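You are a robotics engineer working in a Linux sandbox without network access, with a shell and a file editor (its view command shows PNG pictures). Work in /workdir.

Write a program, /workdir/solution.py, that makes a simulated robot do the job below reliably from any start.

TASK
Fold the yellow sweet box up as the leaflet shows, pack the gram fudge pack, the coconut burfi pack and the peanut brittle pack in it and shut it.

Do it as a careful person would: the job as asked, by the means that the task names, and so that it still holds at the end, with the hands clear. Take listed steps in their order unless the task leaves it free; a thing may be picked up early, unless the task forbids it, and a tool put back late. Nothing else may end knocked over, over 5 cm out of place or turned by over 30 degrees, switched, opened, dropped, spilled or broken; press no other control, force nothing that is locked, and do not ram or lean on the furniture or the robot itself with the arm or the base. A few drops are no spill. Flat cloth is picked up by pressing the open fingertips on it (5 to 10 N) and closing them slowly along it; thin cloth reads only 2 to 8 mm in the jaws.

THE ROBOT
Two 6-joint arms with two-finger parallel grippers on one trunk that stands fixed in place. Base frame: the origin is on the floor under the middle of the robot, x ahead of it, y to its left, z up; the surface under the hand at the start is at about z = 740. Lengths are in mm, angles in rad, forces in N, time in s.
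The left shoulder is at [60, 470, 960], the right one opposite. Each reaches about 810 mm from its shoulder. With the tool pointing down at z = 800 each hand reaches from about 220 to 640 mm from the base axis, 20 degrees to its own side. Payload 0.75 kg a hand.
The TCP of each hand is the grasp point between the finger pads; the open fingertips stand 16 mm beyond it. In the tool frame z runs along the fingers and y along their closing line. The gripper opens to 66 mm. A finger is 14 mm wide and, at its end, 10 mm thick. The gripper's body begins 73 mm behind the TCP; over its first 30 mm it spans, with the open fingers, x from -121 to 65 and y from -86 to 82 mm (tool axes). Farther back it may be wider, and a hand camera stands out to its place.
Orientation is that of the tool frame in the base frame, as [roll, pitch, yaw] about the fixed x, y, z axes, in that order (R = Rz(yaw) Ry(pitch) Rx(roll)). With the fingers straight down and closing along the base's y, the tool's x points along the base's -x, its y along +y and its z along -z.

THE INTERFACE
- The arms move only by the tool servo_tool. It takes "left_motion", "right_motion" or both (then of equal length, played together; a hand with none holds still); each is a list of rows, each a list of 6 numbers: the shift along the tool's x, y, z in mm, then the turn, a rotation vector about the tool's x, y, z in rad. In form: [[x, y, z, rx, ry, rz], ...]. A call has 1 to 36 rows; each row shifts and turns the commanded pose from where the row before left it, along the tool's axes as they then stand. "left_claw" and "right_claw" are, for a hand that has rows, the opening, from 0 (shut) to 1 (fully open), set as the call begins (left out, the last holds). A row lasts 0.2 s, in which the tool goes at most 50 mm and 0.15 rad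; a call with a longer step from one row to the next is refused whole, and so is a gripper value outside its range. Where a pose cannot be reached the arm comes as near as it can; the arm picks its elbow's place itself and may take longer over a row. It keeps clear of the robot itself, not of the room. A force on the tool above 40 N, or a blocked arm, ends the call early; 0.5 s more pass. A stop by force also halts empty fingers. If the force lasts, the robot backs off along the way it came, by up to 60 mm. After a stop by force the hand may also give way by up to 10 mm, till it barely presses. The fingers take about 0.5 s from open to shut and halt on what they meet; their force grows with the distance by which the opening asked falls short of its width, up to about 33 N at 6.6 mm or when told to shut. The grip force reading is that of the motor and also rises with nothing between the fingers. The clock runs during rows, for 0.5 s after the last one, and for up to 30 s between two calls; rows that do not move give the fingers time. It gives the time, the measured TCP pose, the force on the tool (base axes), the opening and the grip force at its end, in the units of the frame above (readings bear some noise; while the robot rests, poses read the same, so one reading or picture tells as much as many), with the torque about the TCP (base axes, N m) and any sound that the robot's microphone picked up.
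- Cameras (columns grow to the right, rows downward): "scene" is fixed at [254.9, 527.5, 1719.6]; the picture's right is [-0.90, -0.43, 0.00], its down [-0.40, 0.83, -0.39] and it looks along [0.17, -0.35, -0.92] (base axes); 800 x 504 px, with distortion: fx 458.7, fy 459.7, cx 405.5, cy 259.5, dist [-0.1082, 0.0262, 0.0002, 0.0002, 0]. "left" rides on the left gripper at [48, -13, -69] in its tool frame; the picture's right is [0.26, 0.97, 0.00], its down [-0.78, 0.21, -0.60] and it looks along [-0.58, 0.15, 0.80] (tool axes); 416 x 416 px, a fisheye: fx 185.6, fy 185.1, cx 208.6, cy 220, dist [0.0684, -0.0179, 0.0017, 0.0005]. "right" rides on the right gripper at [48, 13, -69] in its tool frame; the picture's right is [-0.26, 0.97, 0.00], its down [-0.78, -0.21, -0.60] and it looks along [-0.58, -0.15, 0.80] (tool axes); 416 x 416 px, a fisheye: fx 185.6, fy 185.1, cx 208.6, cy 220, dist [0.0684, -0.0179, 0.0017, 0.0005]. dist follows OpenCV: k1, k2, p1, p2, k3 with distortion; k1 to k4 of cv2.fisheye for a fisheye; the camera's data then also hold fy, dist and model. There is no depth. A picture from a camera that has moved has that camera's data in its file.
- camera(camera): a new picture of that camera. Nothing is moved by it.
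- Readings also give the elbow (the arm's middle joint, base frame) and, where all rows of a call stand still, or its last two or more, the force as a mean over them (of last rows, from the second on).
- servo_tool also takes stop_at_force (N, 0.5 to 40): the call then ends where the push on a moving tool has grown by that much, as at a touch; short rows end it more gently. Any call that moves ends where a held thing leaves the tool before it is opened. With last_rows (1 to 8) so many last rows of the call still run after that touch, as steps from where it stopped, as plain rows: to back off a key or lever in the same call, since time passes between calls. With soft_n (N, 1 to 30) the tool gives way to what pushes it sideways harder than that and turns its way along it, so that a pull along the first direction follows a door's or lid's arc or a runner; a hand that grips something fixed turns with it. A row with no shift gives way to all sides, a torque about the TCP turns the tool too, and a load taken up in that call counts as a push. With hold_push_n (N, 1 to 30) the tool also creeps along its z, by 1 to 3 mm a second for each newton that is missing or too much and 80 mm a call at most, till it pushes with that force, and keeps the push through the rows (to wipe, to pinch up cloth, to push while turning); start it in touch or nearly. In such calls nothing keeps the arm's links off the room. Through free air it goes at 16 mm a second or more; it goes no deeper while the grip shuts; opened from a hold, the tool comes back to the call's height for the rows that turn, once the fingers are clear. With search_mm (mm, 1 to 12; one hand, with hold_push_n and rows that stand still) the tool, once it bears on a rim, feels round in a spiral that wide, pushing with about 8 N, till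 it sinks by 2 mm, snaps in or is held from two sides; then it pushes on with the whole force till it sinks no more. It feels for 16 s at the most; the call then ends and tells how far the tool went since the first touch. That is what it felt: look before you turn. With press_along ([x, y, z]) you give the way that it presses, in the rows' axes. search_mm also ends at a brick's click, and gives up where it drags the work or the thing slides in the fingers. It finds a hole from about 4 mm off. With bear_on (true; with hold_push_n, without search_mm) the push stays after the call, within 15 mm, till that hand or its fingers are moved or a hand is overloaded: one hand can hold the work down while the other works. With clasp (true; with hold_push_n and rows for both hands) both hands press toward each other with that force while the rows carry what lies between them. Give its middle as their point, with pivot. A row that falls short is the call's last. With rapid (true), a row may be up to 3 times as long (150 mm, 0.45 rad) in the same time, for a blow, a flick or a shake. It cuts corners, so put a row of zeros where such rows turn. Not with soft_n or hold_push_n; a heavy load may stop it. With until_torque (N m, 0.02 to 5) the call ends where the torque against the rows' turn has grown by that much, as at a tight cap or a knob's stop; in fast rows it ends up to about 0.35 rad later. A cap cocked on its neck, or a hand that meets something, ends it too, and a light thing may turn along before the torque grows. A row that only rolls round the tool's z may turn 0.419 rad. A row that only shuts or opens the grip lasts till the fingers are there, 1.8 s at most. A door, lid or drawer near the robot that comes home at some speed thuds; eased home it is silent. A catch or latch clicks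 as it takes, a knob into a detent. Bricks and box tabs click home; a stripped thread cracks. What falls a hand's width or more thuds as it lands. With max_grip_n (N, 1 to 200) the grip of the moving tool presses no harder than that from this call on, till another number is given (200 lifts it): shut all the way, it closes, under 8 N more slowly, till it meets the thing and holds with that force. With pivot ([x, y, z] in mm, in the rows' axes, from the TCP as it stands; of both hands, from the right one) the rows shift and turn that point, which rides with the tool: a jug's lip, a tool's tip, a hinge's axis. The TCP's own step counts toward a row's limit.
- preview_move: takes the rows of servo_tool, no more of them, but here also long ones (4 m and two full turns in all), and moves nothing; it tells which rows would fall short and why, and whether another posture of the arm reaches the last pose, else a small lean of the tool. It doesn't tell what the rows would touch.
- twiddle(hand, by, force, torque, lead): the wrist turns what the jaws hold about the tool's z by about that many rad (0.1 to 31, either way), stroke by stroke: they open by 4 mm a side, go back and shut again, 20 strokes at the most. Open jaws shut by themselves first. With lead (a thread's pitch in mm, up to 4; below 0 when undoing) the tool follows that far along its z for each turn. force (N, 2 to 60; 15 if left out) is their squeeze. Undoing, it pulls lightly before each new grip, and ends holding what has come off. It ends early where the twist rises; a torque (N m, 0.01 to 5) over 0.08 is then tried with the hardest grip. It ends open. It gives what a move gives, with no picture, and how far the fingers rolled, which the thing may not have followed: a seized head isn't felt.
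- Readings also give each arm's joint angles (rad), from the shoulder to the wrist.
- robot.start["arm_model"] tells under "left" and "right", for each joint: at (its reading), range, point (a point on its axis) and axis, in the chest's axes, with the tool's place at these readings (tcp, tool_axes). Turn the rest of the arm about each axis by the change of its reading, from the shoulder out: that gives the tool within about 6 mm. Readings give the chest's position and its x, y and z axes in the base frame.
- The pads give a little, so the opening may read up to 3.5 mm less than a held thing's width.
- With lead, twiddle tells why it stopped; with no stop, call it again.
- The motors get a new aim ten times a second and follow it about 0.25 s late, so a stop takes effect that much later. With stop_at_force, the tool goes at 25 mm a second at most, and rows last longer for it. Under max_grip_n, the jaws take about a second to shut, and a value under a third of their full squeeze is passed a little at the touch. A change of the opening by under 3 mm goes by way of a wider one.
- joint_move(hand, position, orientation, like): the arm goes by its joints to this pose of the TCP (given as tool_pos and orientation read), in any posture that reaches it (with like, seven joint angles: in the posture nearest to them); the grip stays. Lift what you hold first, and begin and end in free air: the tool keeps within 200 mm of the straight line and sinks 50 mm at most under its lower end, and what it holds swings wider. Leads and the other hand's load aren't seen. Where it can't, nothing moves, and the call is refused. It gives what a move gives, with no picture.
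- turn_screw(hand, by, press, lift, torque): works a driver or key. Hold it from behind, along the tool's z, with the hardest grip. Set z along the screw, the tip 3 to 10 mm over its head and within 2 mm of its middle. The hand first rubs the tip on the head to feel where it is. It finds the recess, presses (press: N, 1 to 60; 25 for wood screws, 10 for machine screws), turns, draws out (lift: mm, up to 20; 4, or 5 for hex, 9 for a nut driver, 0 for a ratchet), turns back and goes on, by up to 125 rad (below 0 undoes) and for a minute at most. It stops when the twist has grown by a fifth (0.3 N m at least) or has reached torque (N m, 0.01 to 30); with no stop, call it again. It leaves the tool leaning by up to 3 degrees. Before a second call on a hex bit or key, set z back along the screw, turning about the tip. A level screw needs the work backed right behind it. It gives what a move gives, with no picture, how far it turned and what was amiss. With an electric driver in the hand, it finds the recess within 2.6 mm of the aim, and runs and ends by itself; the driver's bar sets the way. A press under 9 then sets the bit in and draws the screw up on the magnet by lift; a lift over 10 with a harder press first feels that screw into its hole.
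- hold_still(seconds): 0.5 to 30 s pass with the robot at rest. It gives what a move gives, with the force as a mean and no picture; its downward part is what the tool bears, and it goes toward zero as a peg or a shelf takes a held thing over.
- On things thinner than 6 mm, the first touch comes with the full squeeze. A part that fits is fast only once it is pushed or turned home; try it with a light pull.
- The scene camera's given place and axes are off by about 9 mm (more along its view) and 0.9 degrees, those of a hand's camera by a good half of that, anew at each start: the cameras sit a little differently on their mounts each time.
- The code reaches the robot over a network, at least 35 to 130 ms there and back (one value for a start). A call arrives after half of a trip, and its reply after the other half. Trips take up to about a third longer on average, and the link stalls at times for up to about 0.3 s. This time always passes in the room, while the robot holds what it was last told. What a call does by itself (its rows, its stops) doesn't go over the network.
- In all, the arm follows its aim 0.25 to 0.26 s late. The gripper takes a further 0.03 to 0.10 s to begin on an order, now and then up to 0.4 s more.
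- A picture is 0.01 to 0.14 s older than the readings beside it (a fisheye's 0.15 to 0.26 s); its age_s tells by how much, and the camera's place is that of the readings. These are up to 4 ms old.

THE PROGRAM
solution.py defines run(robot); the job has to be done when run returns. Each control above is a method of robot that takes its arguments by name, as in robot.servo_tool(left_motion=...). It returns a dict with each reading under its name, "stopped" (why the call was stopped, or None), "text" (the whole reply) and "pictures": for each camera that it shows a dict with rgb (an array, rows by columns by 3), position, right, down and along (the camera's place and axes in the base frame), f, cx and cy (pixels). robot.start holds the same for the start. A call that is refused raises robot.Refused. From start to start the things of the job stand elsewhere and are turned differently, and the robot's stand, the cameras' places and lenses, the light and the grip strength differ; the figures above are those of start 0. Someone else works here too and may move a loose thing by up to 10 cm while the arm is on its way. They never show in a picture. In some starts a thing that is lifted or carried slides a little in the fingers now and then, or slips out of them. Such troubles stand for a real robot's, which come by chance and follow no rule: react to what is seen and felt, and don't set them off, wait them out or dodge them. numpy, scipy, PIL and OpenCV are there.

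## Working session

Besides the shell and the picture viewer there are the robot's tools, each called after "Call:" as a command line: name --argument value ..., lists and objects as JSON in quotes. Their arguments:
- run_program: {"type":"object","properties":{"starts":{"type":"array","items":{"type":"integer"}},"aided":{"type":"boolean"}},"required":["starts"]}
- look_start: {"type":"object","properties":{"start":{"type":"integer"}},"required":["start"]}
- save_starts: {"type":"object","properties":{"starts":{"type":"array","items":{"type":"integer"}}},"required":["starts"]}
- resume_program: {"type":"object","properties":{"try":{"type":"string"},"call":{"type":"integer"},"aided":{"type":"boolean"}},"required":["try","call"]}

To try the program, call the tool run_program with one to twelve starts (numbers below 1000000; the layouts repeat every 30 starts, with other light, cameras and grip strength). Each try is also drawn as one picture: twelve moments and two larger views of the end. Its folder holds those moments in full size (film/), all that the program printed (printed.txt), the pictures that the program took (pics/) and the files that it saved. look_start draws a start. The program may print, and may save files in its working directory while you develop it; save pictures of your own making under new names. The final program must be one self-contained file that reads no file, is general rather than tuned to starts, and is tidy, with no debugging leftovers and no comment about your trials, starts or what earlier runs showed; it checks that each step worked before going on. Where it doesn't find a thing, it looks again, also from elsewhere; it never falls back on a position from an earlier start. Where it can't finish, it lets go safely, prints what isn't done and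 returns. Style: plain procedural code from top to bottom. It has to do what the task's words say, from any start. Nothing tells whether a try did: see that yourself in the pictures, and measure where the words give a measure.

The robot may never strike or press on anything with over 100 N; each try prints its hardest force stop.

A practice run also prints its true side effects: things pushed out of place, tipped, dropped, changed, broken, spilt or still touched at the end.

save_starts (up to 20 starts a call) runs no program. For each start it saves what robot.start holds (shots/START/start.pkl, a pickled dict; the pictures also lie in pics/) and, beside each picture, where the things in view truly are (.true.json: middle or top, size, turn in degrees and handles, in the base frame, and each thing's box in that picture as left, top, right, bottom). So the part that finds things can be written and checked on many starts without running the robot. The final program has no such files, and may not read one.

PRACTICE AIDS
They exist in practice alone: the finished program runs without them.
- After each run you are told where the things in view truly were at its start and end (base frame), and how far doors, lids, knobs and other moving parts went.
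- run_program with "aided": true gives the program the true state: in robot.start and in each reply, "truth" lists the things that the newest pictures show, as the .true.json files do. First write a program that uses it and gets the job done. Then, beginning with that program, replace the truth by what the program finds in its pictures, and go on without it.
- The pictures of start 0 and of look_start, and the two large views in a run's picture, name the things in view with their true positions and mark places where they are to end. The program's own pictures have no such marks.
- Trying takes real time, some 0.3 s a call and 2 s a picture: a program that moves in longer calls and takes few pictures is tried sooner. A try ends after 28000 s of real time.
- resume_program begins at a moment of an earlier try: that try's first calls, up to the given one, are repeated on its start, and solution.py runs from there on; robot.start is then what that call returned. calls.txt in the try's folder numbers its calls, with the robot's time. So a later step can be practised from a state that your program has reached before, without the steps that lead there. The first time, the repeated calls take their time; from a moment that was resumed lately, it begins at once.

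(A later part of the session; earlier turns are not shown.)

View /workdir/tmp/g1.png

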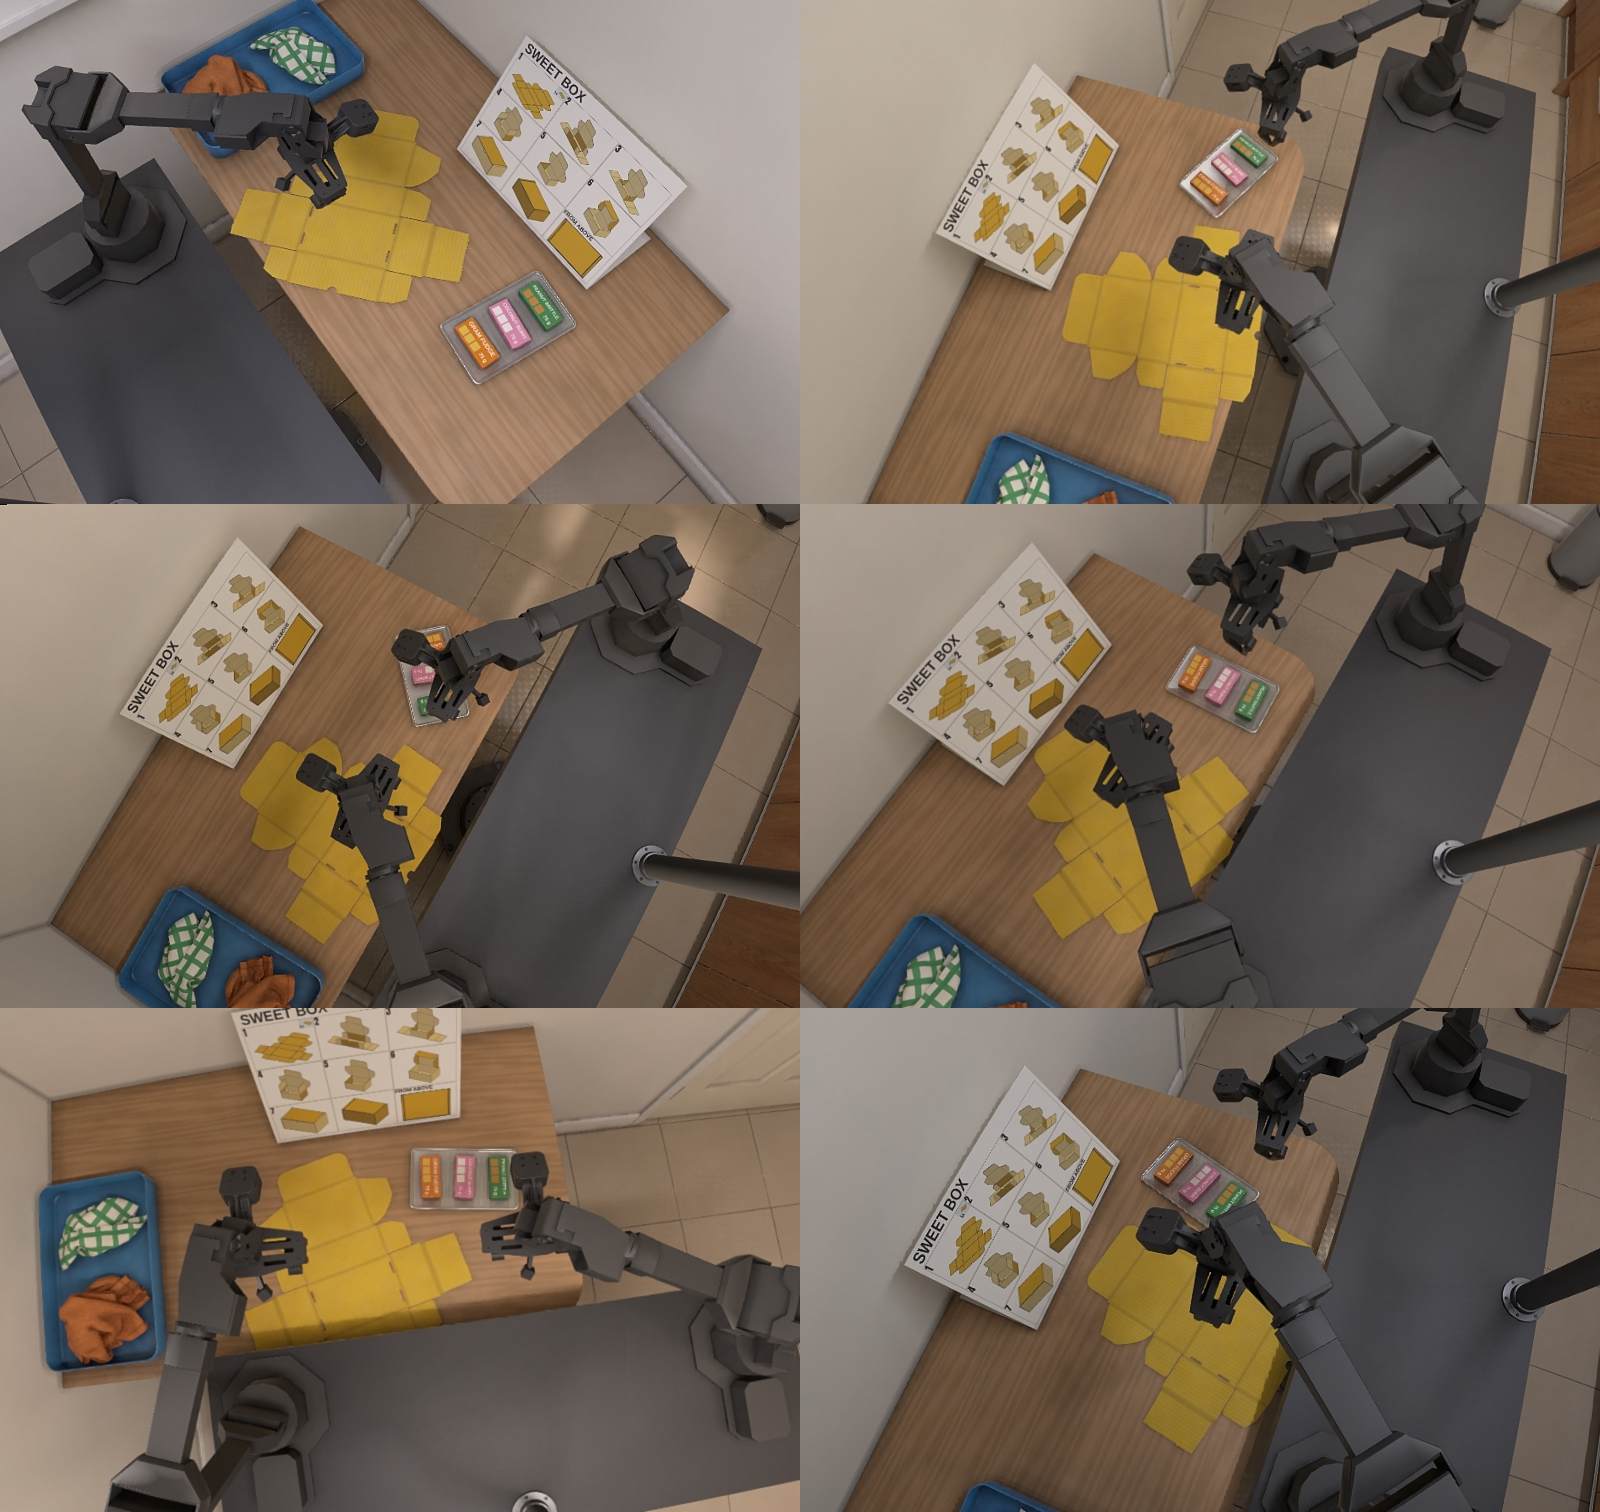

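```bash
cd /workdir; mkdir -p dev; cat > dev/lib0.py <<'E'
import numpy as np, cv2, pickle, json
from scipy.spatial.transform import Rotation as Rot, Slerp
np.set_printoptions(precision=1, suppress=True, linewidth=200)
def rpy(o): return Rot.from_euler('xyz', o).as_matrix()
def unit(v):
    v=np.asarray(v,float); return v/np.linalg.norm(v)
def frame(z,y):
    z=unit(z); y=np.asarray(y,float); y=unit(y-z*(y@z)); return np.column_stack([np.cross(y,z),y,z])
def rz(a): return Rot.from_euler('z',a,degrees=True).as_matrix()
S={}
def init(robot):
    S['r']=robot; S['last']=robot.start; S['cmd']={h:pose(h) for h in('left','right')}
def pose(h,r=None):
    r=r or S['last']; return np.array(r[h+'_tool_pos'],float), rpy(r[h+'_orientation'])
def path(a,pts,mm,rad,n=None):
    out=[]
    for b in pts:
        k=n or max(1,int(np.ceil(max(np.linalg.norm(b[0]-a[0])/mm,Rot.from_matrix(a[1].T@b[1]).magnitude()/rad))))
        sl=Slerp([0,1],Rot.from_matrix([a[1],b[1]]))
        for i in range(1,k+1): out.append((a[0]+(b[0]-a[0])*i/k,sl(i/k).as_matrix()))
        a=b
    return out
def rows(a,ps):
    o=[]
    for b in ps:
        o.append([float(x) for x in np.r_[a[1].T@(b[0]-a[0]),Rot.from_matrix(a[1].T@b[1]).as_rotvec()]]); a=b
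    return o
def go(mm=30,rad=0.12,claw={},**kw):
    tg={h:kw.pop(h) for h in('left','right') if h in kw}
    ps={}
    for h,t in tg.items():
        if not isinstance(t,list): t=[t]
        t=[(np.array(p,float),R) for p,R in t]
        ps[h]=path(S['cmd'][h],t,mm,rad)
    n=max(len(p) for p in ps.values())
    for h in ps: ps[h]+= [ps[h][-1]]*(n-len(ps[h]))
    for i in range(0,n,36):
        a=dict(kw)
        for h in ps:
            a[h+'_motion']=rows(S['cmd'][h],ps[h][i:i+36]); S['cmd'][h]=ps[h][i:i+36][-1]
            if h in claw: a[h+'_claw']=claw[h]
        r=S['r'].servo_tool(**a); S['last']=r
        if r['stopped']:
            print('STOP',r['stopped']); break
    return r
def show(h,tag=''):
    p,R=pose(h); c,Rc=S['cmd'][h]; r=S['last']
    print(tag,h,'t',r['time'],'pos',p,'err',p-c,np.degrees(Rot.from_matrix(R@Rc.T).as_rotvec()),'F',np.array(r[h+'_ft_force']),'gap',r[h+'_finger_gap'],r[h+'_grasp_force'],'q',r[h+'_joint angles'])
def cam(c):
    r=S['r'].camera(camera=c); return r
DOWN=frame([0,0,-1],[0,1,0])
E
cat > dev/e1.py <<'E'
def run(robot):
    init(robot)
    print([k for k in robot.start])
    r=go(left=([300,560,1050],DOWN),right=([300,-150,1050],DOWN))
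    print(r['text']); print(r.keys(), r.get('pictures',{}).keys())
    show('left');show('right')
    r=cam('scene'); print(r['text']); print(r.keys()); print(r.get('truth'))
    go(left=([560,270,960],DOWN)); show('left'); cam('left')
    go(left=([600,200,900],frame([0.2,0,-1],[0,1,0]))); show('left'); cam('left')
    go(left=([400,300,1000],frame([-0.5,0,-1],[0,1,0]))); show('left'); cam('left')
    go(left=([400,250,900],DOWN),right=([400,60,930],frame([0,0.5,-1],[-1,0,0])))
    show('left');show('right'); cam('right'); cam('scene')
    go(left=([400,250,900],DOWN),claw={'left':0}); cam('right'); cam('left');cam('scene')
    go(left=([400,250,900],rz(-90)@DOWN),claw={'left':0}); cam('right'); cam('scene')
    go(left=([400,250,900],rz(-90)@DOWN),claw={'left':1}); cam('right'); cam('scene')
E
cat dev/lib0.py dev/e1.py > solution.py
```

```text
(no output)
```

Call:
run_program --starts '[0]' --aided true

```text
start 0: the program ran to its end; ended at 20 s after 21 calls; force stops 0; side effects: none; picture: runs/003_start0/film.png
truly, at the start (base frame, mm): yellow sweet box middle [347.0, 310.0, 741.0], turned -107.0 degrees; gram fudge pack middle [419.0, -28.0, 753.0], turned -109.0 degrees; yellow sweet box inside top [351.0, 309.0, 742.0], turned -107.0 degrees; coconut burfi pack middle [489.0, -54.0, 753.0], turned -114.0 degrees; peanut brittle pack middle [559.0, -81.0, 753.0], turned -110.0 degrees; yellow sweet box back wall middle [440.0, 282.0, 741.0], turned to -0.0 degrees (shut 90.0, open 0.0); yellow sweet box front wall middle [254.0, 338.0, 741.0], turned to 0.0 degrees (shut 90.0, open 0.0); yellow sweet box left outer wall middle [385.0, 438.0, 741.0], turned to -0.0 degrees (shut 90.0, open 0.0); yellow sweet box left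 back ear middle [474.0, 399.0, 741.0], turned to 0.0 degrees (shut 90.0, open 0.0); yellow sweet box left front ear middle [290.0, 454.0, 741.0], turned to -0.0 degrees (shut 90.0, open 0.0); yellow sweet box left wall top middle [397.0, 476.0, 741.0], turned to 0.0 degrees (shut 90.0, open 0.0); yellow sweet box right outer wall middle [309.0, 182.0, 741.0], turned to 0.0 degrees (shut 90.0, open 0.0); yellow sweet box right back ear middle [404.0, 166.0, 741.0], turned to 0.0 degrees (shut 90.0, open 0.0); yellow sweet box right front ear middle [220.0, 221.0, 741.0], turned to -0.0 degrees (shut 90.0, open 0.0); yellow sweet box left inner wall middle [408.0, 512.0, 741.0], turned to 0.0 degrees (shut 90.0, open 0.0); yellow sweet box lid middle [532.0, 255.0, 741.0], turned to -0.0 degrees (shut 90.0, open 0.0)
truly, at the end (base frame, mm): yellow sweet box middle [347.0, 310.0, 741.0], turned -107.0 degrees; gram fudge pack middle [419.0, -28.0, 753.0], turned -109.0 degrees; yellow sweet box inside top [351.0, 309.0, 742.0], turned -107.0 degrees; coconut burfi pack middle [489.0, -54.0, 753.0], turned -114.0 degrees; peanut brittle pack middle [559.0, -81.0, 753.0], turned -110.0 degrees; yellow sweet box back wall middle [440.0, 282.0, 741.0], turned to -0.0 degrees (shut 90.0, open 0.0); yellow sweet box right back ear middle [404.0, 166.0, 741.0], turned to 0.0 degrees (shut 90.0, open 0.0); yellow sweet box right outer wall middle [309.0, 182.0, 741.0], turned to 0.0 degrees (shut 90.0, open 0.0); yellow sweet box lid middle [532.0, 255.0, 741.0], turned to -0.0 degrees (shut 90.0, open 0.0); yellow sweet box right lid wing middle [500.0, 145.0, 741.0], turned to 0.0 degrees (shut 90.0, open 0.0); yellow sweet box right wall top middle [297.0, 145.0, 741.0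], turned to 0.0 degrees (shut 90.0, open 0.0); yellow sweet box left back ear middle [474.0, 399.0, 741.0], turned to 0.0 degrees (shut 90.0, open 0.0); yellow sweet box front wall middle [254.0, 338.0, 741.0], turned to 0.0 degrees (shut 90.0, open 0.0); yellow sweet box right inner wall middle [286.0, 108.0, 741.0], turned to 0.0 degrees (shut 90.0, open 0.0); yellow sweet box right front ear middle [220.0, 221.0, 741.0], turned to -0.0 degrees (shut 90.0, open 0.0); yellow sweet box left outer wall middle [385.0, 438.0, 741.0], turned to -0.0 degrees (shut 90.0, open 0.0)
truly, parts that move: yellow sweet box back wall turns from 90 (shut) to 0 (open) degrees: -0 at the start, -0 to -0 on the way, -0 at the end; yellow sweet box front wall turns from 90 (shut) to 0 (open) degrees: 0 at the start, 0 to 0 on the way, 0 at the end; yellow sweet box left outer wall turns from 90 (shut) to 0 (open) degrees: -0 at the start, -0 to -0 on the way, -0 at the end; yellow sweet box left back ear turns from 90 (shut) to 0 (open) degrees: 0 at the start, 0 to 0 on the way, 0 at the end; yellow sweet box left front ear turns from 90 (shut) to 0 (open) degrees: -0 at the start, -0 to -0 on the way, -0 at the end; yellow sweet box left wall top turns from 90 (shut) to 0 (open) degrees: 0 at the start, 0 to 0 on the way, 0 at the end; yellow sweet box right outer wall turns from 90 (shut) to 0 (open) degrees: 0 at the start, 0 to 0 on the way, 0 at the end; yellow sweet box right back ear turns from 90 (shut) to 0 (open) degrees: 0 at the start, 0 to 0 on the way, 0 at the end
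'centre': [397.0, 476.0, 741.0], 'moves': 'turns', 'axis': [0.96, -0.29, 0.0], 'pivot': [396.0, 473.0, 741.0], 'now': 0.0, 'shut_open': [90.0, 0.0]}, {'name': 'yellow sweet box left outer wall', 'centre': [385.0, 438.0, 741.0], 'moves': 'turns', 'axis': [0.96, -0.29, 0.0], 'pivot': [375.0, 403.0, 741.0], 'now': -0.0, 'shut_open': [90.0, 0.0]}, {'name': 'small steel tray', 'centre': [489.0, -54.0, 744.0], 'size': [140.0, 240.0, 8.0], 'yaw': -111.0, 'tilt': 0, 'foot_top_z': [740.0, 748.0]}, {'name': 'yellow sweet box front wall', 'centre': [254.0, 338.0, 741.0], 'moves': 'turns', 'axis': [0.29, 0.96, 0.0], 'pivot': [288.0, 328.0, 741.0], 'now': 0.0, 'shut_open': [90.0, 0.0]}, {'name': 'yellow sweet box left back ear', 'centre': [474.0, 399.0, 741.0], 'handles': [[476.0, 421.0, 741.0]], 'moves': 'turns', 'axis': [0.96, -0.29, 0.0], 'pivot': [468.0, 372.0, 741.0], 'now': 0.0, 'shut_open': [90.0, 0.0]}, {'name': 'yellow sweet box right inner wall', 'centre': [286.0, 108.0, 741.0], 'handles': [[278.0, 81.0, 741.0]], 'moves': 'turns', 'axis': [-0.96, 0.29, 0.0], 'pivot': [297.0, 142.0, 741.0], 'now': 0.0, 'shut_open': [90.0, 0.0]}, {'name': 'orange t-shirt', 'centre': [339.0, 862.0, 778.0], 'corners': [[245.0, 928.0, 747.0], [310.0, 768.0, 746.0], [427.0, 798.0, 770.0], [368.0, 956.0, 746.0]], 'top_z': 866.0}, {'name': 'yellow sweet box right wall top', 'centre': [297.0, 145.0, 741.0], 'moves': 'turns', 'axis': [-0.96, 0.29, 0.0], 'pivot': [298.0, 148.0, 741.0], 'now': 0.0, 'shut_open': [90.0, 0.0]}, {'name': 'yellow sweet box back wall', 'centre': [440.0, 282.0, 741.0], 'moves': 'turns', 'axis': [-0.29, -0.96, 0.0], 'pivot': [406.0, 293.0, 741.0], 'now': -0.0, 'shut_open': [90.0, 0.0]}]
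 left t 5.9 pos [557.4 270.9 959.7] err [-2.6  0.9 -0.3] [-0.1  0.  -0.2] F [-14.8   5.8  -3.4] gap 66.2 0.1 q [0.38, 0.684, 0.0, 0.871, 0.002, 1.587, 0.375]
 left t 7.4 pos [599.  202.5 901.9] err [-1.   2.5  1.9] [0.2 0.7 0.1] F [-15.7   7.8  -1.3] gap 66.2 0.0 q [0.49, 0.881, 0.0, 0.712, -0.091, 1.388, 0.499]
 left t 9.9 pos [403.2 298.8 989.9] err [  3.2  -1.2 -10.1] [ 0.4  0.7 -0.1] F [12.1 -5.1 -0.4] gap 66.2 0.0 q [0.377, 0.4, 0.0, 1.325, 0.171, 1.864, 0.389]
 left t 13.7 pos [399.6 251.3 892.6] err [-0.4  1.3 -7.4] [ 0.6  1.2 -0.1] F [ 9.4 -5.6 -1.7] gap 66.2 0.0 q [0.571, 0.288, 0.0, 1.763, 0.003, 1.114, 0.567]
 right t 13.7 pos [398.9  61.2 932. ] err [-1.1  1.2  2. ] [ 0.  -0.1 -0.2] F [-13.4 -17.   -3.7] gap 65.7 0.0 q [0.918, 0.801, 0.0, 0.822, 0.298, 1.155, -0.721]
```

```bash
cd /workdir; ls -R runs/003_start0 | head -80; cut -c1-400 runs/003_start0/printed.txt | head -50; cat runs/003_start0/calls.txt | cut -c1-200 | head -8
```

```text
runs/003_start0:
calls.txt
film
film.png
pics
printed.txt
solution.py

runs/003_start0/film:
00_0s.png
01_2s.png
02_2s.png
03_7s.png
04_14s.png
05_14s.png
06_14s.png
07_15s.png
08_19s.png
09_20s.png
10_20s.png
11_20s.png

runs/003_start0/pics:
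000_left.json
000_left.png
000_right.json
000_right.png
000_scene.json
000_scene.png
002_scene.json
002_scene.png
004_left.json
004_left.png
007_left.json
007_left.png
009_left.json
009_left.png
012_right.json
012_right.png
013_scene.json
013_scene.png
015_right.json
015_right.png
016_left.json
016_left.png
017_scene.json
017_scene.png
019_right.json
019_right.png
020_scene.json
020_scene.png
022_right.json
022_right.png
023_scene.json
023_scene.png
['stopped', 'text', 'time', 'left_tool_pos', 'left_orientation', 'left_ft_force', 'left_moment', 'left_finger_gap', 'left_grasp_force', 'left_joint angles', 'left_elbow', 'right_tool_pos', 'right_orientation', 'right_ft_force', 'right_moment', 'right_finger_gap', 'right_grasp_force', 'right_joint angles', 'right_elbow', 'chest position', 'chest axes', 'truth', 'pictures', 'arm_model']
time: 2.3
left_tool_pos: [301.7, 559.2, 1042.1]
left_orientation: [-3.128, -0.014, 3.138]
left_ft_force: [3.0, 1.0, -3.6]
left_moment: [0.12, -0.28, 0.01]
left_finger_gap: 66.2
left_grasp_force: 0.1
left_joint angles: [-0.36, -0.319, 0.0, 1.962, 0.009, 1.518, -0.363]
left_elbow: [25.2, 455.4, 1265.6]
right_tool_pos: [300.4, -148.4, 1046.4]
right_orientation: [-3.129, -0.014, 3.136]
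right_ft_force: [7.8, 10.5, 5.0]
right_moment: [-0.25, 0.24, -0.04]
right_finger_gap: 65.7
right_grasp_force: 0.1
right_joint angles: [0.927, 0.155, 0.0, 1.419, 0.005, 1.587, 0.93]
right_elbow: [121.6, -388.2, 1248.4]
left joints allow a turn about the tool's z of: [2.618, -3.316]
right joints allow a turn about the tool's z of: [2.094, -3.84]
chest position: [-0.0, -0.0, 960.0]
chest axes: [[1.0, 0.0, 0.0], [0.0, 1.0, 0.0], [0.0, 0.0, 1.0]]
dict_keys(['stopped', 'text', 'time', 'left_tool_pos', 'left_orientation', 'left_ft_force', 'left_moment', 'left_finger_gap', 'left_grasp_force', 'left_joint angles', 'left_elbow', 'right_tool_pos', 'right_orientation', 'right_ft_force', 'right_moment', 'right_finger_gap', 'right_grasp_force', 'right_joint angles', 'right_elbow', "left joints allow a turn about the tool's z of", "right joints allo
 left t 2.3 pos [ 301.7  559.2 1042.1] err [ 1.7 -0.8 -7.9] [-0.8  0.8 -0.2] F [ 3.   1.  -3.6] gap 66.2 0.1 q [-0.36, -0.319, 0.0, 1.962, 0.009, 1.518, -0.363]
 right t 2.3 pos [ 300.4 -148.4 1046.4] err [ 0.4  1.6 -3.6] [-0.7  0.8 -0.3] F [ 7.8 10.5  5. ] gap 65.7 0.1 q [0.927, 0.155, 0.0, 1.419, 0.005, 1.587, 0.93]
taken
dict_keys(['stopped', 'text', 'taken', 'truth', 'pictures'])
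[{'name': 'yellow sweet box', 'centre': [347.0, 310.0, 741.0], 'size': [194.0, 122.0, 2.0], 'yaw': -107.0, 'tilt': 0, 'foot_top_z': [740.0, 742.0]}, {'name': 'gram fudge pack', 'centre': [419.0, -28.0, 753.0], 'size': [95.0, 42.0, 18.0], 'yaw': -109.0, 'tilt': 0, 'foot_top_z': [744.0, 762.0]}, {'name': 'yellow sweet box inside', 'top': [351.0, 309.0, 742.0], 'size': [152.0, 96.0], 'yaw': -107.0}, 
 left t 5.9 pos [557.4 270.9 959.7] err [-2.6  0.9 -0.3] [-0.1  0.  -0.2] F [-14.8   5.8  -3.4] gap 66.2 0.1 q [0.38, 0.684, 0.0, 0.871, 0.002, 1.587, 0.375]
 left t 7.4 pos [599.  202.5 901.9] err [-1.   2.5  1.9] [0.2 0.7 0.1] F [-15.7   7.8  -1.3] gap 66.2 0.0 q [0.49, 0.881, 0.0, 0.712, -0.091, 1.388, 0.499]
 left t 9.9 pos [403.2 298.8 989.9] err [  3.2  -1.2 -10.1] [ 0.4  0.7 -0.1] F [12.1 -5.1 -0.4] gap 66.2 0.0 q [0.377, 0.4, 0.0, 1.325, 0.171, 1.864, 0.389]
 left t 13.7 pos [399.6 251.3 892.6] err [-0.4  1.3 -7.4] [ 0.6  1.2 -0.1] F [ 9.4 -5.6 -1.7] gap 66.2 0.0 q [0.571, 0.288, 0.0, 1.763, 0.003, 1.114, 0.567]
 right t 13.7 pos [398.9  61.2 932. ] err [-1.1  1.2  2. ] [ 0.  -0.1 -0.2] F [-13.4 -17.   -3.7] gap 65.7 0.0 q [0.918, 0.801, 0.0, 0.822, 0.298, 1.155, -0.721]
1 2.3 s servo_tool
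2 2.4 s camera
3 5.9 s servo_tool
4 6.0 s camera
5 7.4 s servo_tool
6 7.5 s camera
7 9.9 s servo_tool
8 10.0 s camera
```

View /workdir/runs/003_start0/film.png

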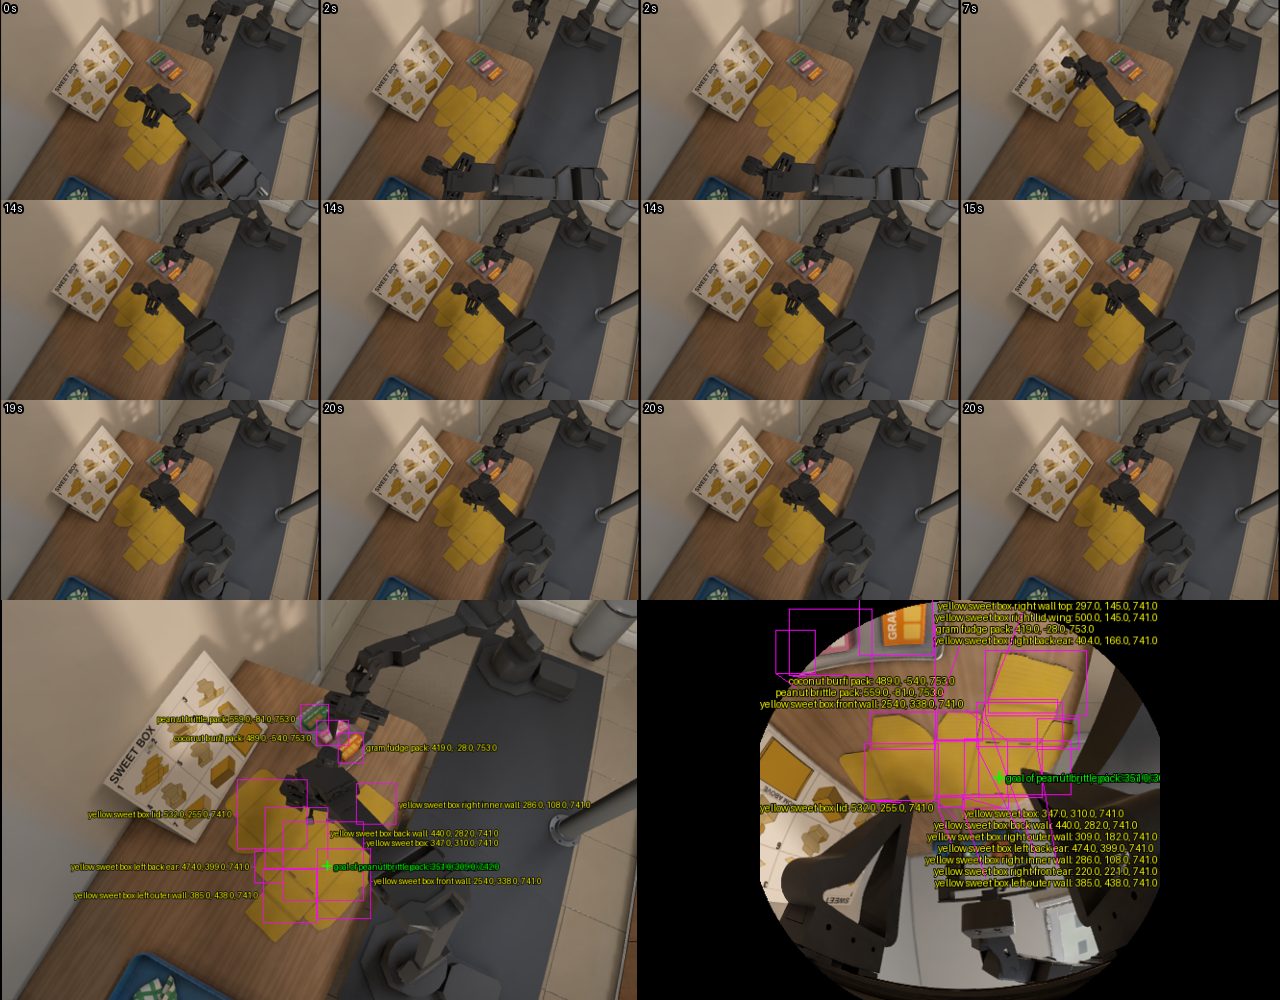

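```bash
cd /workdir; cat > dev/mont.py <<'E'
import sys, cv2, numpy as np
# usage: mont.py out cols scale file[:x0,y0,x1,y1] ...
out=sys.argv[1]; cols=int(sys.argv[2]); W=int(sys.argv[3]); ims=[]
for a in sys.argv[4:]:
    f,_,c=a.partition(':'); im=cv2.imread(f)
    if im is None: print('missing',f); continue
    if c:
        x0,y0,x1,y1=map(int,c.split(',')); im=im[y0:y1,x0:x1]
    s=W/im.shape[1]; im=cv2.resize(im,(W,int(im.shape[0]*s)),interpolation=cv2.INTER_CUBIC if s>1 else cv2.INTER_AREA)
    im=(255*(im/255.)**0.75).astype(np.uint8)
    cv2.putText(im,f.split('/')[-1][:-4],(3,14),0,0.5,(0,255,255),1); ims.append(im)
H=max(i.shape[0] for i in ims)
ims=[np.pad(i,((0,H-i.shape[0]),(0,0),(0,0))) for i in ims]
while len(ims)%cols: ims.append(ims[0]*0)
cv2.imwrite(out,np.vstack([np.hstack(ims[i:i+cols]) for i in range(0,len(ims),cols)]))
E
cd runs/003_start0/pics; python3 /workdir/dev/mont.py /workdir/tmp/a.png 2 800 004_left.png 007_left.png 009_left.png 016_left.png;  python3 /workdir/dev/mont.py /workdir/tmp/b.png 2 700 012_right.png:140,230,360,416 015_right.png:140,230,360,416 019_right.png:140,230,360,416 022_right.png:140,230,360,416
```

```text
(no output)
```

View /workdir/tmp/a.png

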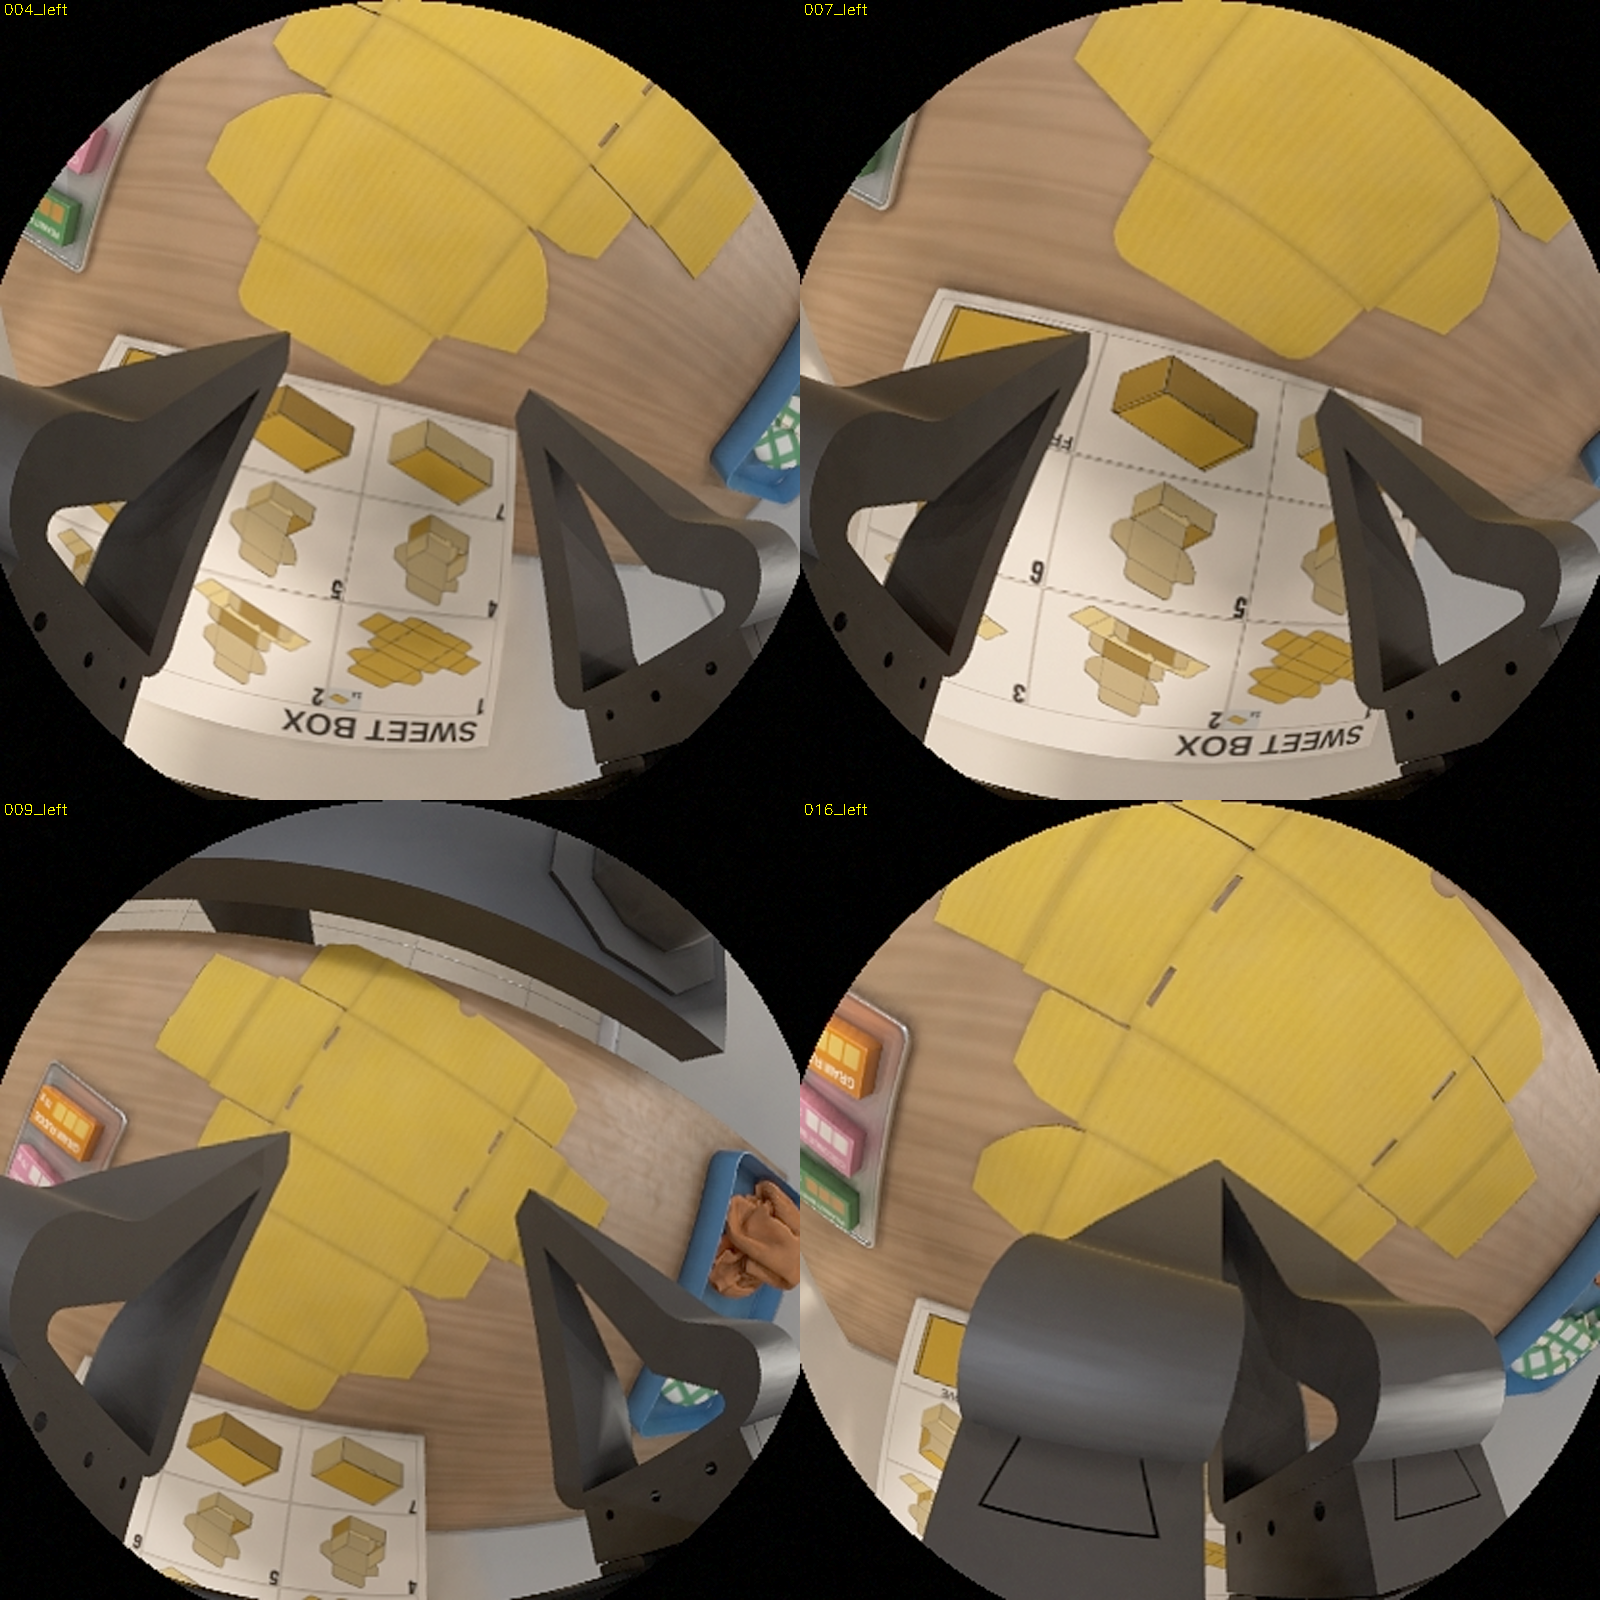

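View /workdir/tmp/b.png

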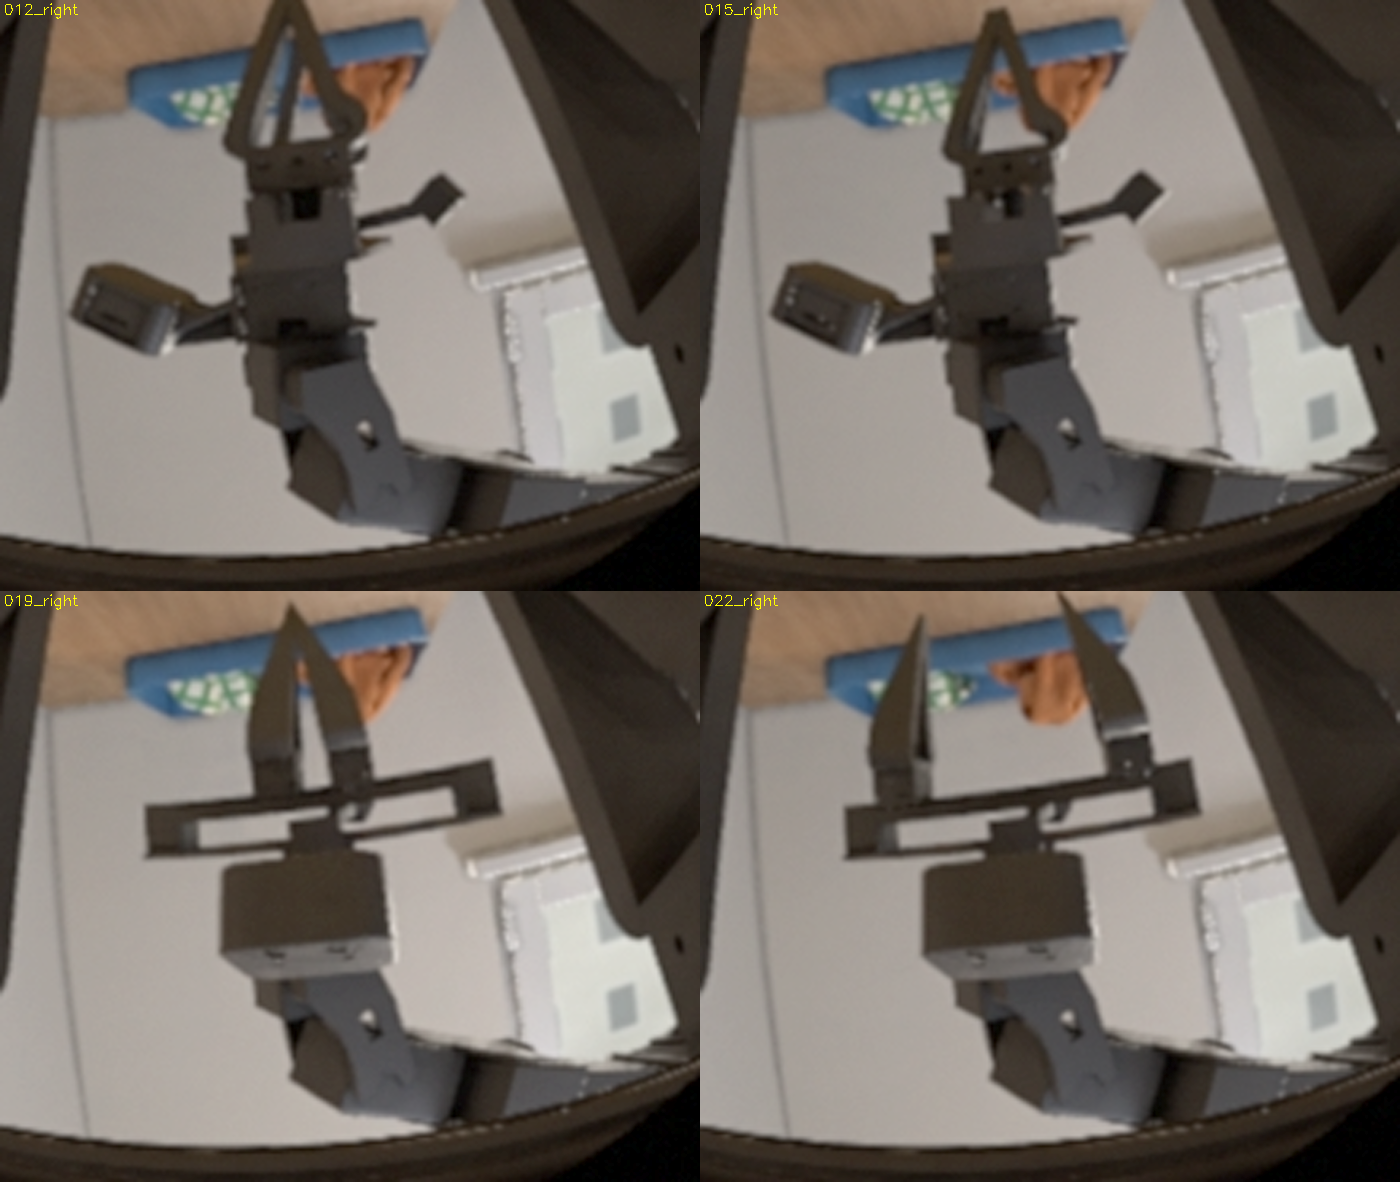

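```bash
cd /workdir; cat >> dev/lib0.py <<'E'
TR={}
def truth(r=None):
    r=r or S['last']
    for t in r.get('truth',[]): TR[t['name'].replace('yellow sweet box','box').replace('box ','')]=t
    return {t['name'].replace('yellow sweet box','box').replace('box ',''):t for t in r.get('truth',[])}
def angles(r=None):
    t=truth(r)
    s=' '.join('%s=%.0f'%(''.join(w[0] for w in k.split()) if k!='lid' else k,v['now']) for k,v in sorted(t.items()) if 'now' in v and abs(v['now'])>0.6)
    if 'box' in t: s+=' | box %s yaw %s tilt %s'%(t['box']['centre'],t['box']['yaw'],t['box']['tilt'])
    return s
def boxframe():
    truth(); b=TR['box']; return np.array([b['centre'][0],b['centre'][1],740.]), rz(b['yaw'])
def tipose(p,R,side=0,gap=66):
    return (np.array(p,float)-R@np.array([0,side*gap/2,16.]),R)
def tip(h,side=0):
    p,R=pose(h); return p+R@np.array([0,side*S['last'][h+'_finger_gap']/2,16.])
def lean(az,tilt):
    a=np.radians(az); t=np.radians(tilt)
    return np.array([np.cos(a)*np.sin(t),np.sin(a)*np.sin(t),-np.cos(t)])
E
cat > dev/e2.py <<'E'
def run(robot):
    init(robot)
    go(left=([300,480,1000],DOWN),right=([300,-100,1000],DOWN))
    truth(cam('scene'))
    c,B=boxframe(); W=lambda x,y,z: c+B@np.array([x,y,z])
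    Rr=frame(lean(67,45),[-1,0.4,0])
    go(right=tipose(W(70,0,60),Rr),claw={'right':0}); show('right')
    for z in [20,14,10,6,2,-2,-6,-10,-14]:
        r=go(right=tipose(W(70,0,z),Rr),mm=8); print(z,tip('right'),end=''); show('right')
    cam('right')
    Rl=frame(lean(-71,45),[0,0,-1])
    Rl=frame(lean(-71,45),[0,0,1])
    go(left=tipose(W(-170,97,80),Rl,-1)); show('left')
    for z in [20,14,10,6,2,-2,-6,-10]:
        r=go(left=tipose(W(-170,97,z),Rl,-1),mm=8); print(z,tip('left',-1),end=''); show('left')
    cam('left'); cam('scene')
    for x in range(-165,-110,5):
        r=go(left=tipose(W(x,97,-8),Rl,-1),mm=3); print(x,B.T@(tip('left',-1)-c),r['left_ft_force'],angles())
    cam('left'); print(angles(cam('scene')))
E
cat dev/lib0.py dev/e2.py > solution.py
```

```text
(no output)
```

Call:
run_program --starts '[28]' --aided true

```text
start 28: the program ran to its end; ended at 36 s after 37 calls; force stops 0; side effects: sweet box is still touched; picture: runs/004_start28/film.png
truly, at the start (base frame, mm): yellow sweet box middle [342.0, 204.0, 741.0], turned -71.0 degrees; gram fudge pack middle [558.0, -57.0, 753.0], turned 117.0 degrees; yellow sweet box inside top [345.0, 205.0, 742.0], turned -71.0 degrees; coconut burfi pack middle [489.0, -88.0, 753.0], turned 112.0 degrees; peanut brittle pack middle [421.0, -119.0, 753.0], turned 116.0 degrees; yellow sweet box right inner wall middle [410.0, 5.0, 741.0], turned to 0.0 degrees (shut 90.0, open 0.0); yellow sweet box right wall top middle [398.0, 41.0, 741.0], turned to 0.0 degrees (shut 90.0, open 0.0); yellow sweet box right front ear middle [290.0, 58.0, 741.0], turned to -0.0 degrees (shut 90.0, open 0.0); yellow sweet box right outer wall middle [385.0, 78.0, 741.0], turned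 to 0.0 degrees (shut 90.0, open 0.0); small steel tray middle [489.0, -88.0, 744.0], turned 115.0 degrees; yellow sweet box back wall middle [434.0, 236.0, 741.0], turned to -0.0 degrees (shut 90.0, open 0.0); yellow sweet box right back ear middle [472.0, 120.0, 741.0], turned to 0.0 degrees (shut 90.0, open 0.0); yellow sweet box front wall middle [250.0, 172.0, 741.0], turned to 0.0 degrees (shut 90.0, open 0.0); yellow sweet box left outer wall middle [298.0, 330.0, 741.0], turned to -0.0 degrees (shut 90.0, open 0.0); yellow sweet box left back ear middle [393.0, 351.0, 741.0], turned to 0.0 degrees (shut 90.0, open 0.0); yellow sweet box left front ear middle [211.0, 288.0, 741.0], turned to -0.0 degrees (shut 90.0, open 0.0)
truly, at the end (base frame, mm): yellow sweet box middle [342.0, 204.0, 741.0], turned -71.0 degrees; gram fudge pack middle [558.0, -57.0, 753.0], turned 117.0 degrees; yellow sweet box inside top [345.0, 206.0, 742.0], turned -71.0 degrees; coconut burfi pack middle [489.0, -88.0, 753.0], turned 112.0 degrees; peanut brittle pack middle [421.0, -119.0, 753.0], turned 116.0 degrees; yellow sweet box right outer wall middle [385.0, 78.0, 741.0], turned to 0.0 degrees (shut 90.0, open 0.0); yellow sweet box right front ear middle [291.0, 58.0, 741.0], turned to 0.0 degrees (shut 90.0, open 0.0); yellow sweet box right wall top middle [398.0, 41.0, 741.0], turned to -0.0 degrees (shut 90.0, open 0.0); yellow sweet box front wall middle [250.0, 173.0, 741.0], turned to 0.0 degrees (shut 90.0, open 0.0); yellow sweet box right back ear middle [472.0, 121.0, 741.0], turned to 0.0 degrees (shut 90.0, open 0.0); yellow sweet box back wall middle [434.0, 236.0, 741.0], turned to 0.0 degrees (shut 90.0, open 0.0); yellow sweet box left back ear middle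 [393.0, 351.0, 741.0], turned to 0.0 degrees (shut 90.0, open 0.0); yellow sweet box right inner wall middle [411.0, 5.0, 741.0], turned to -0.0 degrees (shut 90.0, open 0.0); yellow sweet box left lid wing middle [488.0, 376.0, 741.0], turned to -0.0 degrees (shut 90.0, open 0.0); yellow sweet box left outer wall middle [298.0, 331.0, 741.0], turned to -0.0 degrees (shut 90.0, open 0.0); yellow sweet box left wall top middle [285.0, 368.0, 741.0], turned to -0.0 degrees (shut 90.0, open 0.0)
truly, parts that move: yellow sweet box right inner wall turns from 90 (shut) to 0 (open) degrees: 0 at the start, 0 to 0 on the way, -0 at the end; yellow sweet box right wall top turns from 90 (shut) to 0 (open) degrees: 0 at the start, 0 to 0 on the way, -0 at the end; yellow sweet box right front ear turns from 90 (shut) to 0 (open) degrees: -0 at the start, -0 to -0 on the way, 0 at the end; yellow sweet box right outer wall turns from 90 (shut) to 0 (open) degrees: 0 at the start, 0 to 0 on the way, 0 at the end; yellow sweet box back wall turns from 90 (shut) to 0 (open) degrees: -0 at the start, -0 to -0 on the way, 0 at the end; yellow sweet box right back ear turns from 90 (shut) to 0 (open) degrees: 0 at the start, 0 to 0 on the way, 0 at the end; yellow sweet box front wall turns from 90 (shut) to 0 (open) degrees: 0 at the start, 0 to 0 on the way, 0 at the end; yellow sweet box left outer wall turns from 90 (shut) to 0 (open) degrees: -0 at the start, -0 to -0 on the way, -0 at the end
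2 862.3] left t 19.2 pos [361.  405.1 894. ] err [-21.3  20.1  99.4] [-2.9 15.9 37.4] F [-5.2 -0.2  2.4] gap 65.8 0.2 q [-0.147, -0.147, 0.0, 2.531, 1.087, 0.66, -3.061]
14 [343.8 405.8 859.4] left t 20.1 pos [361.9 403.6 891.1] err [-20.4  18.6 102.5] [-2.6 16.  37.5] F [-0.1  1.8  4. ] gap 65.8 0.2 q [-0.138, -0.136, 0.0, 2.531, 1.096, 0.648, -3.067]
10 [343.8 405.4 859.1] left t 20.9 pos [362.  403.2 890.8] err [-20.3  18.2 106.2] [-2.6 16.  37.6] F [-0.3  0.7  3.1] gap 65.8 0.3 q [-0.134, -0.136, 0.0, 2.531, 1.096, 0.644, -3.063]
6 [343.6 404.7 857.7] left t 21.8 pos [361.9 402.5 889.3] err [-20.4  17.5 108.7] [-2.5 16.1 37.8] F [-0.7  1.4  3.3] gap 65.8 0.1 q [-0.129, -0.133, 0.0, 2.532, 1.098, 0.637, -3.06]
2 [343.1 404.3 857.2] left t 22.6 pos [361.4 402.  888.8] err [-20.9  17.  112.2] [-2.2 16.2 37.7] F [ 0.1 -1.1  3.3] gap 65.8 0.1 q [-0.126, -0.133, 0.0, 2.532, 1.093, 0.635, -3.056]
-2 [343.  403.9 856.3] left t 23.4 pos [361.3 401.6 887.9] err [-21.   16.6 115.3] [-2.3 16.1 37.5] F [0.9 0.1 4.8] gap 65.8 0.1 q [-0.126, -0.131, 0.0, 2.534, 1.1, 0.635, -3.067]
-6 [342.8 404.  855.6] left t 24.2 pos [361.1 401.7 887.2] err [-21.2  16.7 118.6] [-2.3 16.1 37.6] F [1.5 1.3 4.9] gap 65.8 0.1 q [-0.126, -0.127, 0.0, 2.536, 1.107, 0.632, -3.074]
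-10 [341.3 403.6 852.8] left t 25.0 pos [359.8 401.1 884.3] err [-22.5  16.1 119.7] [-1.7 16.3 38.1] F [1.1 1.8 4.6] gap 65.8 0.1 q [-0.115, -0.127, 0.0, 2.543, 1.105, 0.614, -3.063]
-165 [-186.2   63.7  110.2] [-6.7, -1.3, 2.3]  | box [342.0, 204.0, 741.0] yaw -71.0 tilt 0
-160 [-182.    65.9  109. ] [-6.7, 1.2, 2.7]  | box [342.0, 204.0, 741.0] yaw -71.0 tilt 0
-155 [-178.6   69.8  109.4] [-7.5, 0.7, 1.6]  | box [342.0, 204.0, 741.0] yaw -71.0 tilt 0
-150 [-174.9   71.9  108.1] [-6.4, 0.7, 1.3]  | box [342.0, 204.0, 741.0] yaw -71.0 tilt 0
-145 [-171.    75.3  107. ] [-7.0, 1.2, 2.7]  | box [342.0, 204.0, 741.0] yaw -71.0 tilt 0
-140 [-167.5   78.3  106.5] [-7.4, 1.5, 1.9]  | box [342.0, 204.0, 741.0] yaw -71.0 tilt 0
-135 [-163.1   80.7  106. ] [-7.6, 1.1, 1.6]  | box [342.0, 204.0, 741.0] yaw -71.0 tilt 0
-130 [-158.9   84.1  105.2] [-7.0, 0.1, 2.0]  | box [342.0, 204.0, 741.0] yaw -71.0 tilt 0
-125 [-154.8   87.6  104.4] [-7.6, 0.7, 2.2]  | box [342.0, 204.0, 741.0] yaw -71.0 tilt 0
-120 [-151.    89.8  103.4] [-6.5, 1.7, 2.4]  | box [342.0, 204.0, 741.0] yaw -71.0 tilt 0
-115 [-146.5   93.9  102.3] [-7.2, 1.8, 1.9]  | box [342.0, 204.0, 741.0] yaw -71.0 tilt 0
 | box [342.0, 204.0, 741.0] yaw -71.0 tilt 0
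```

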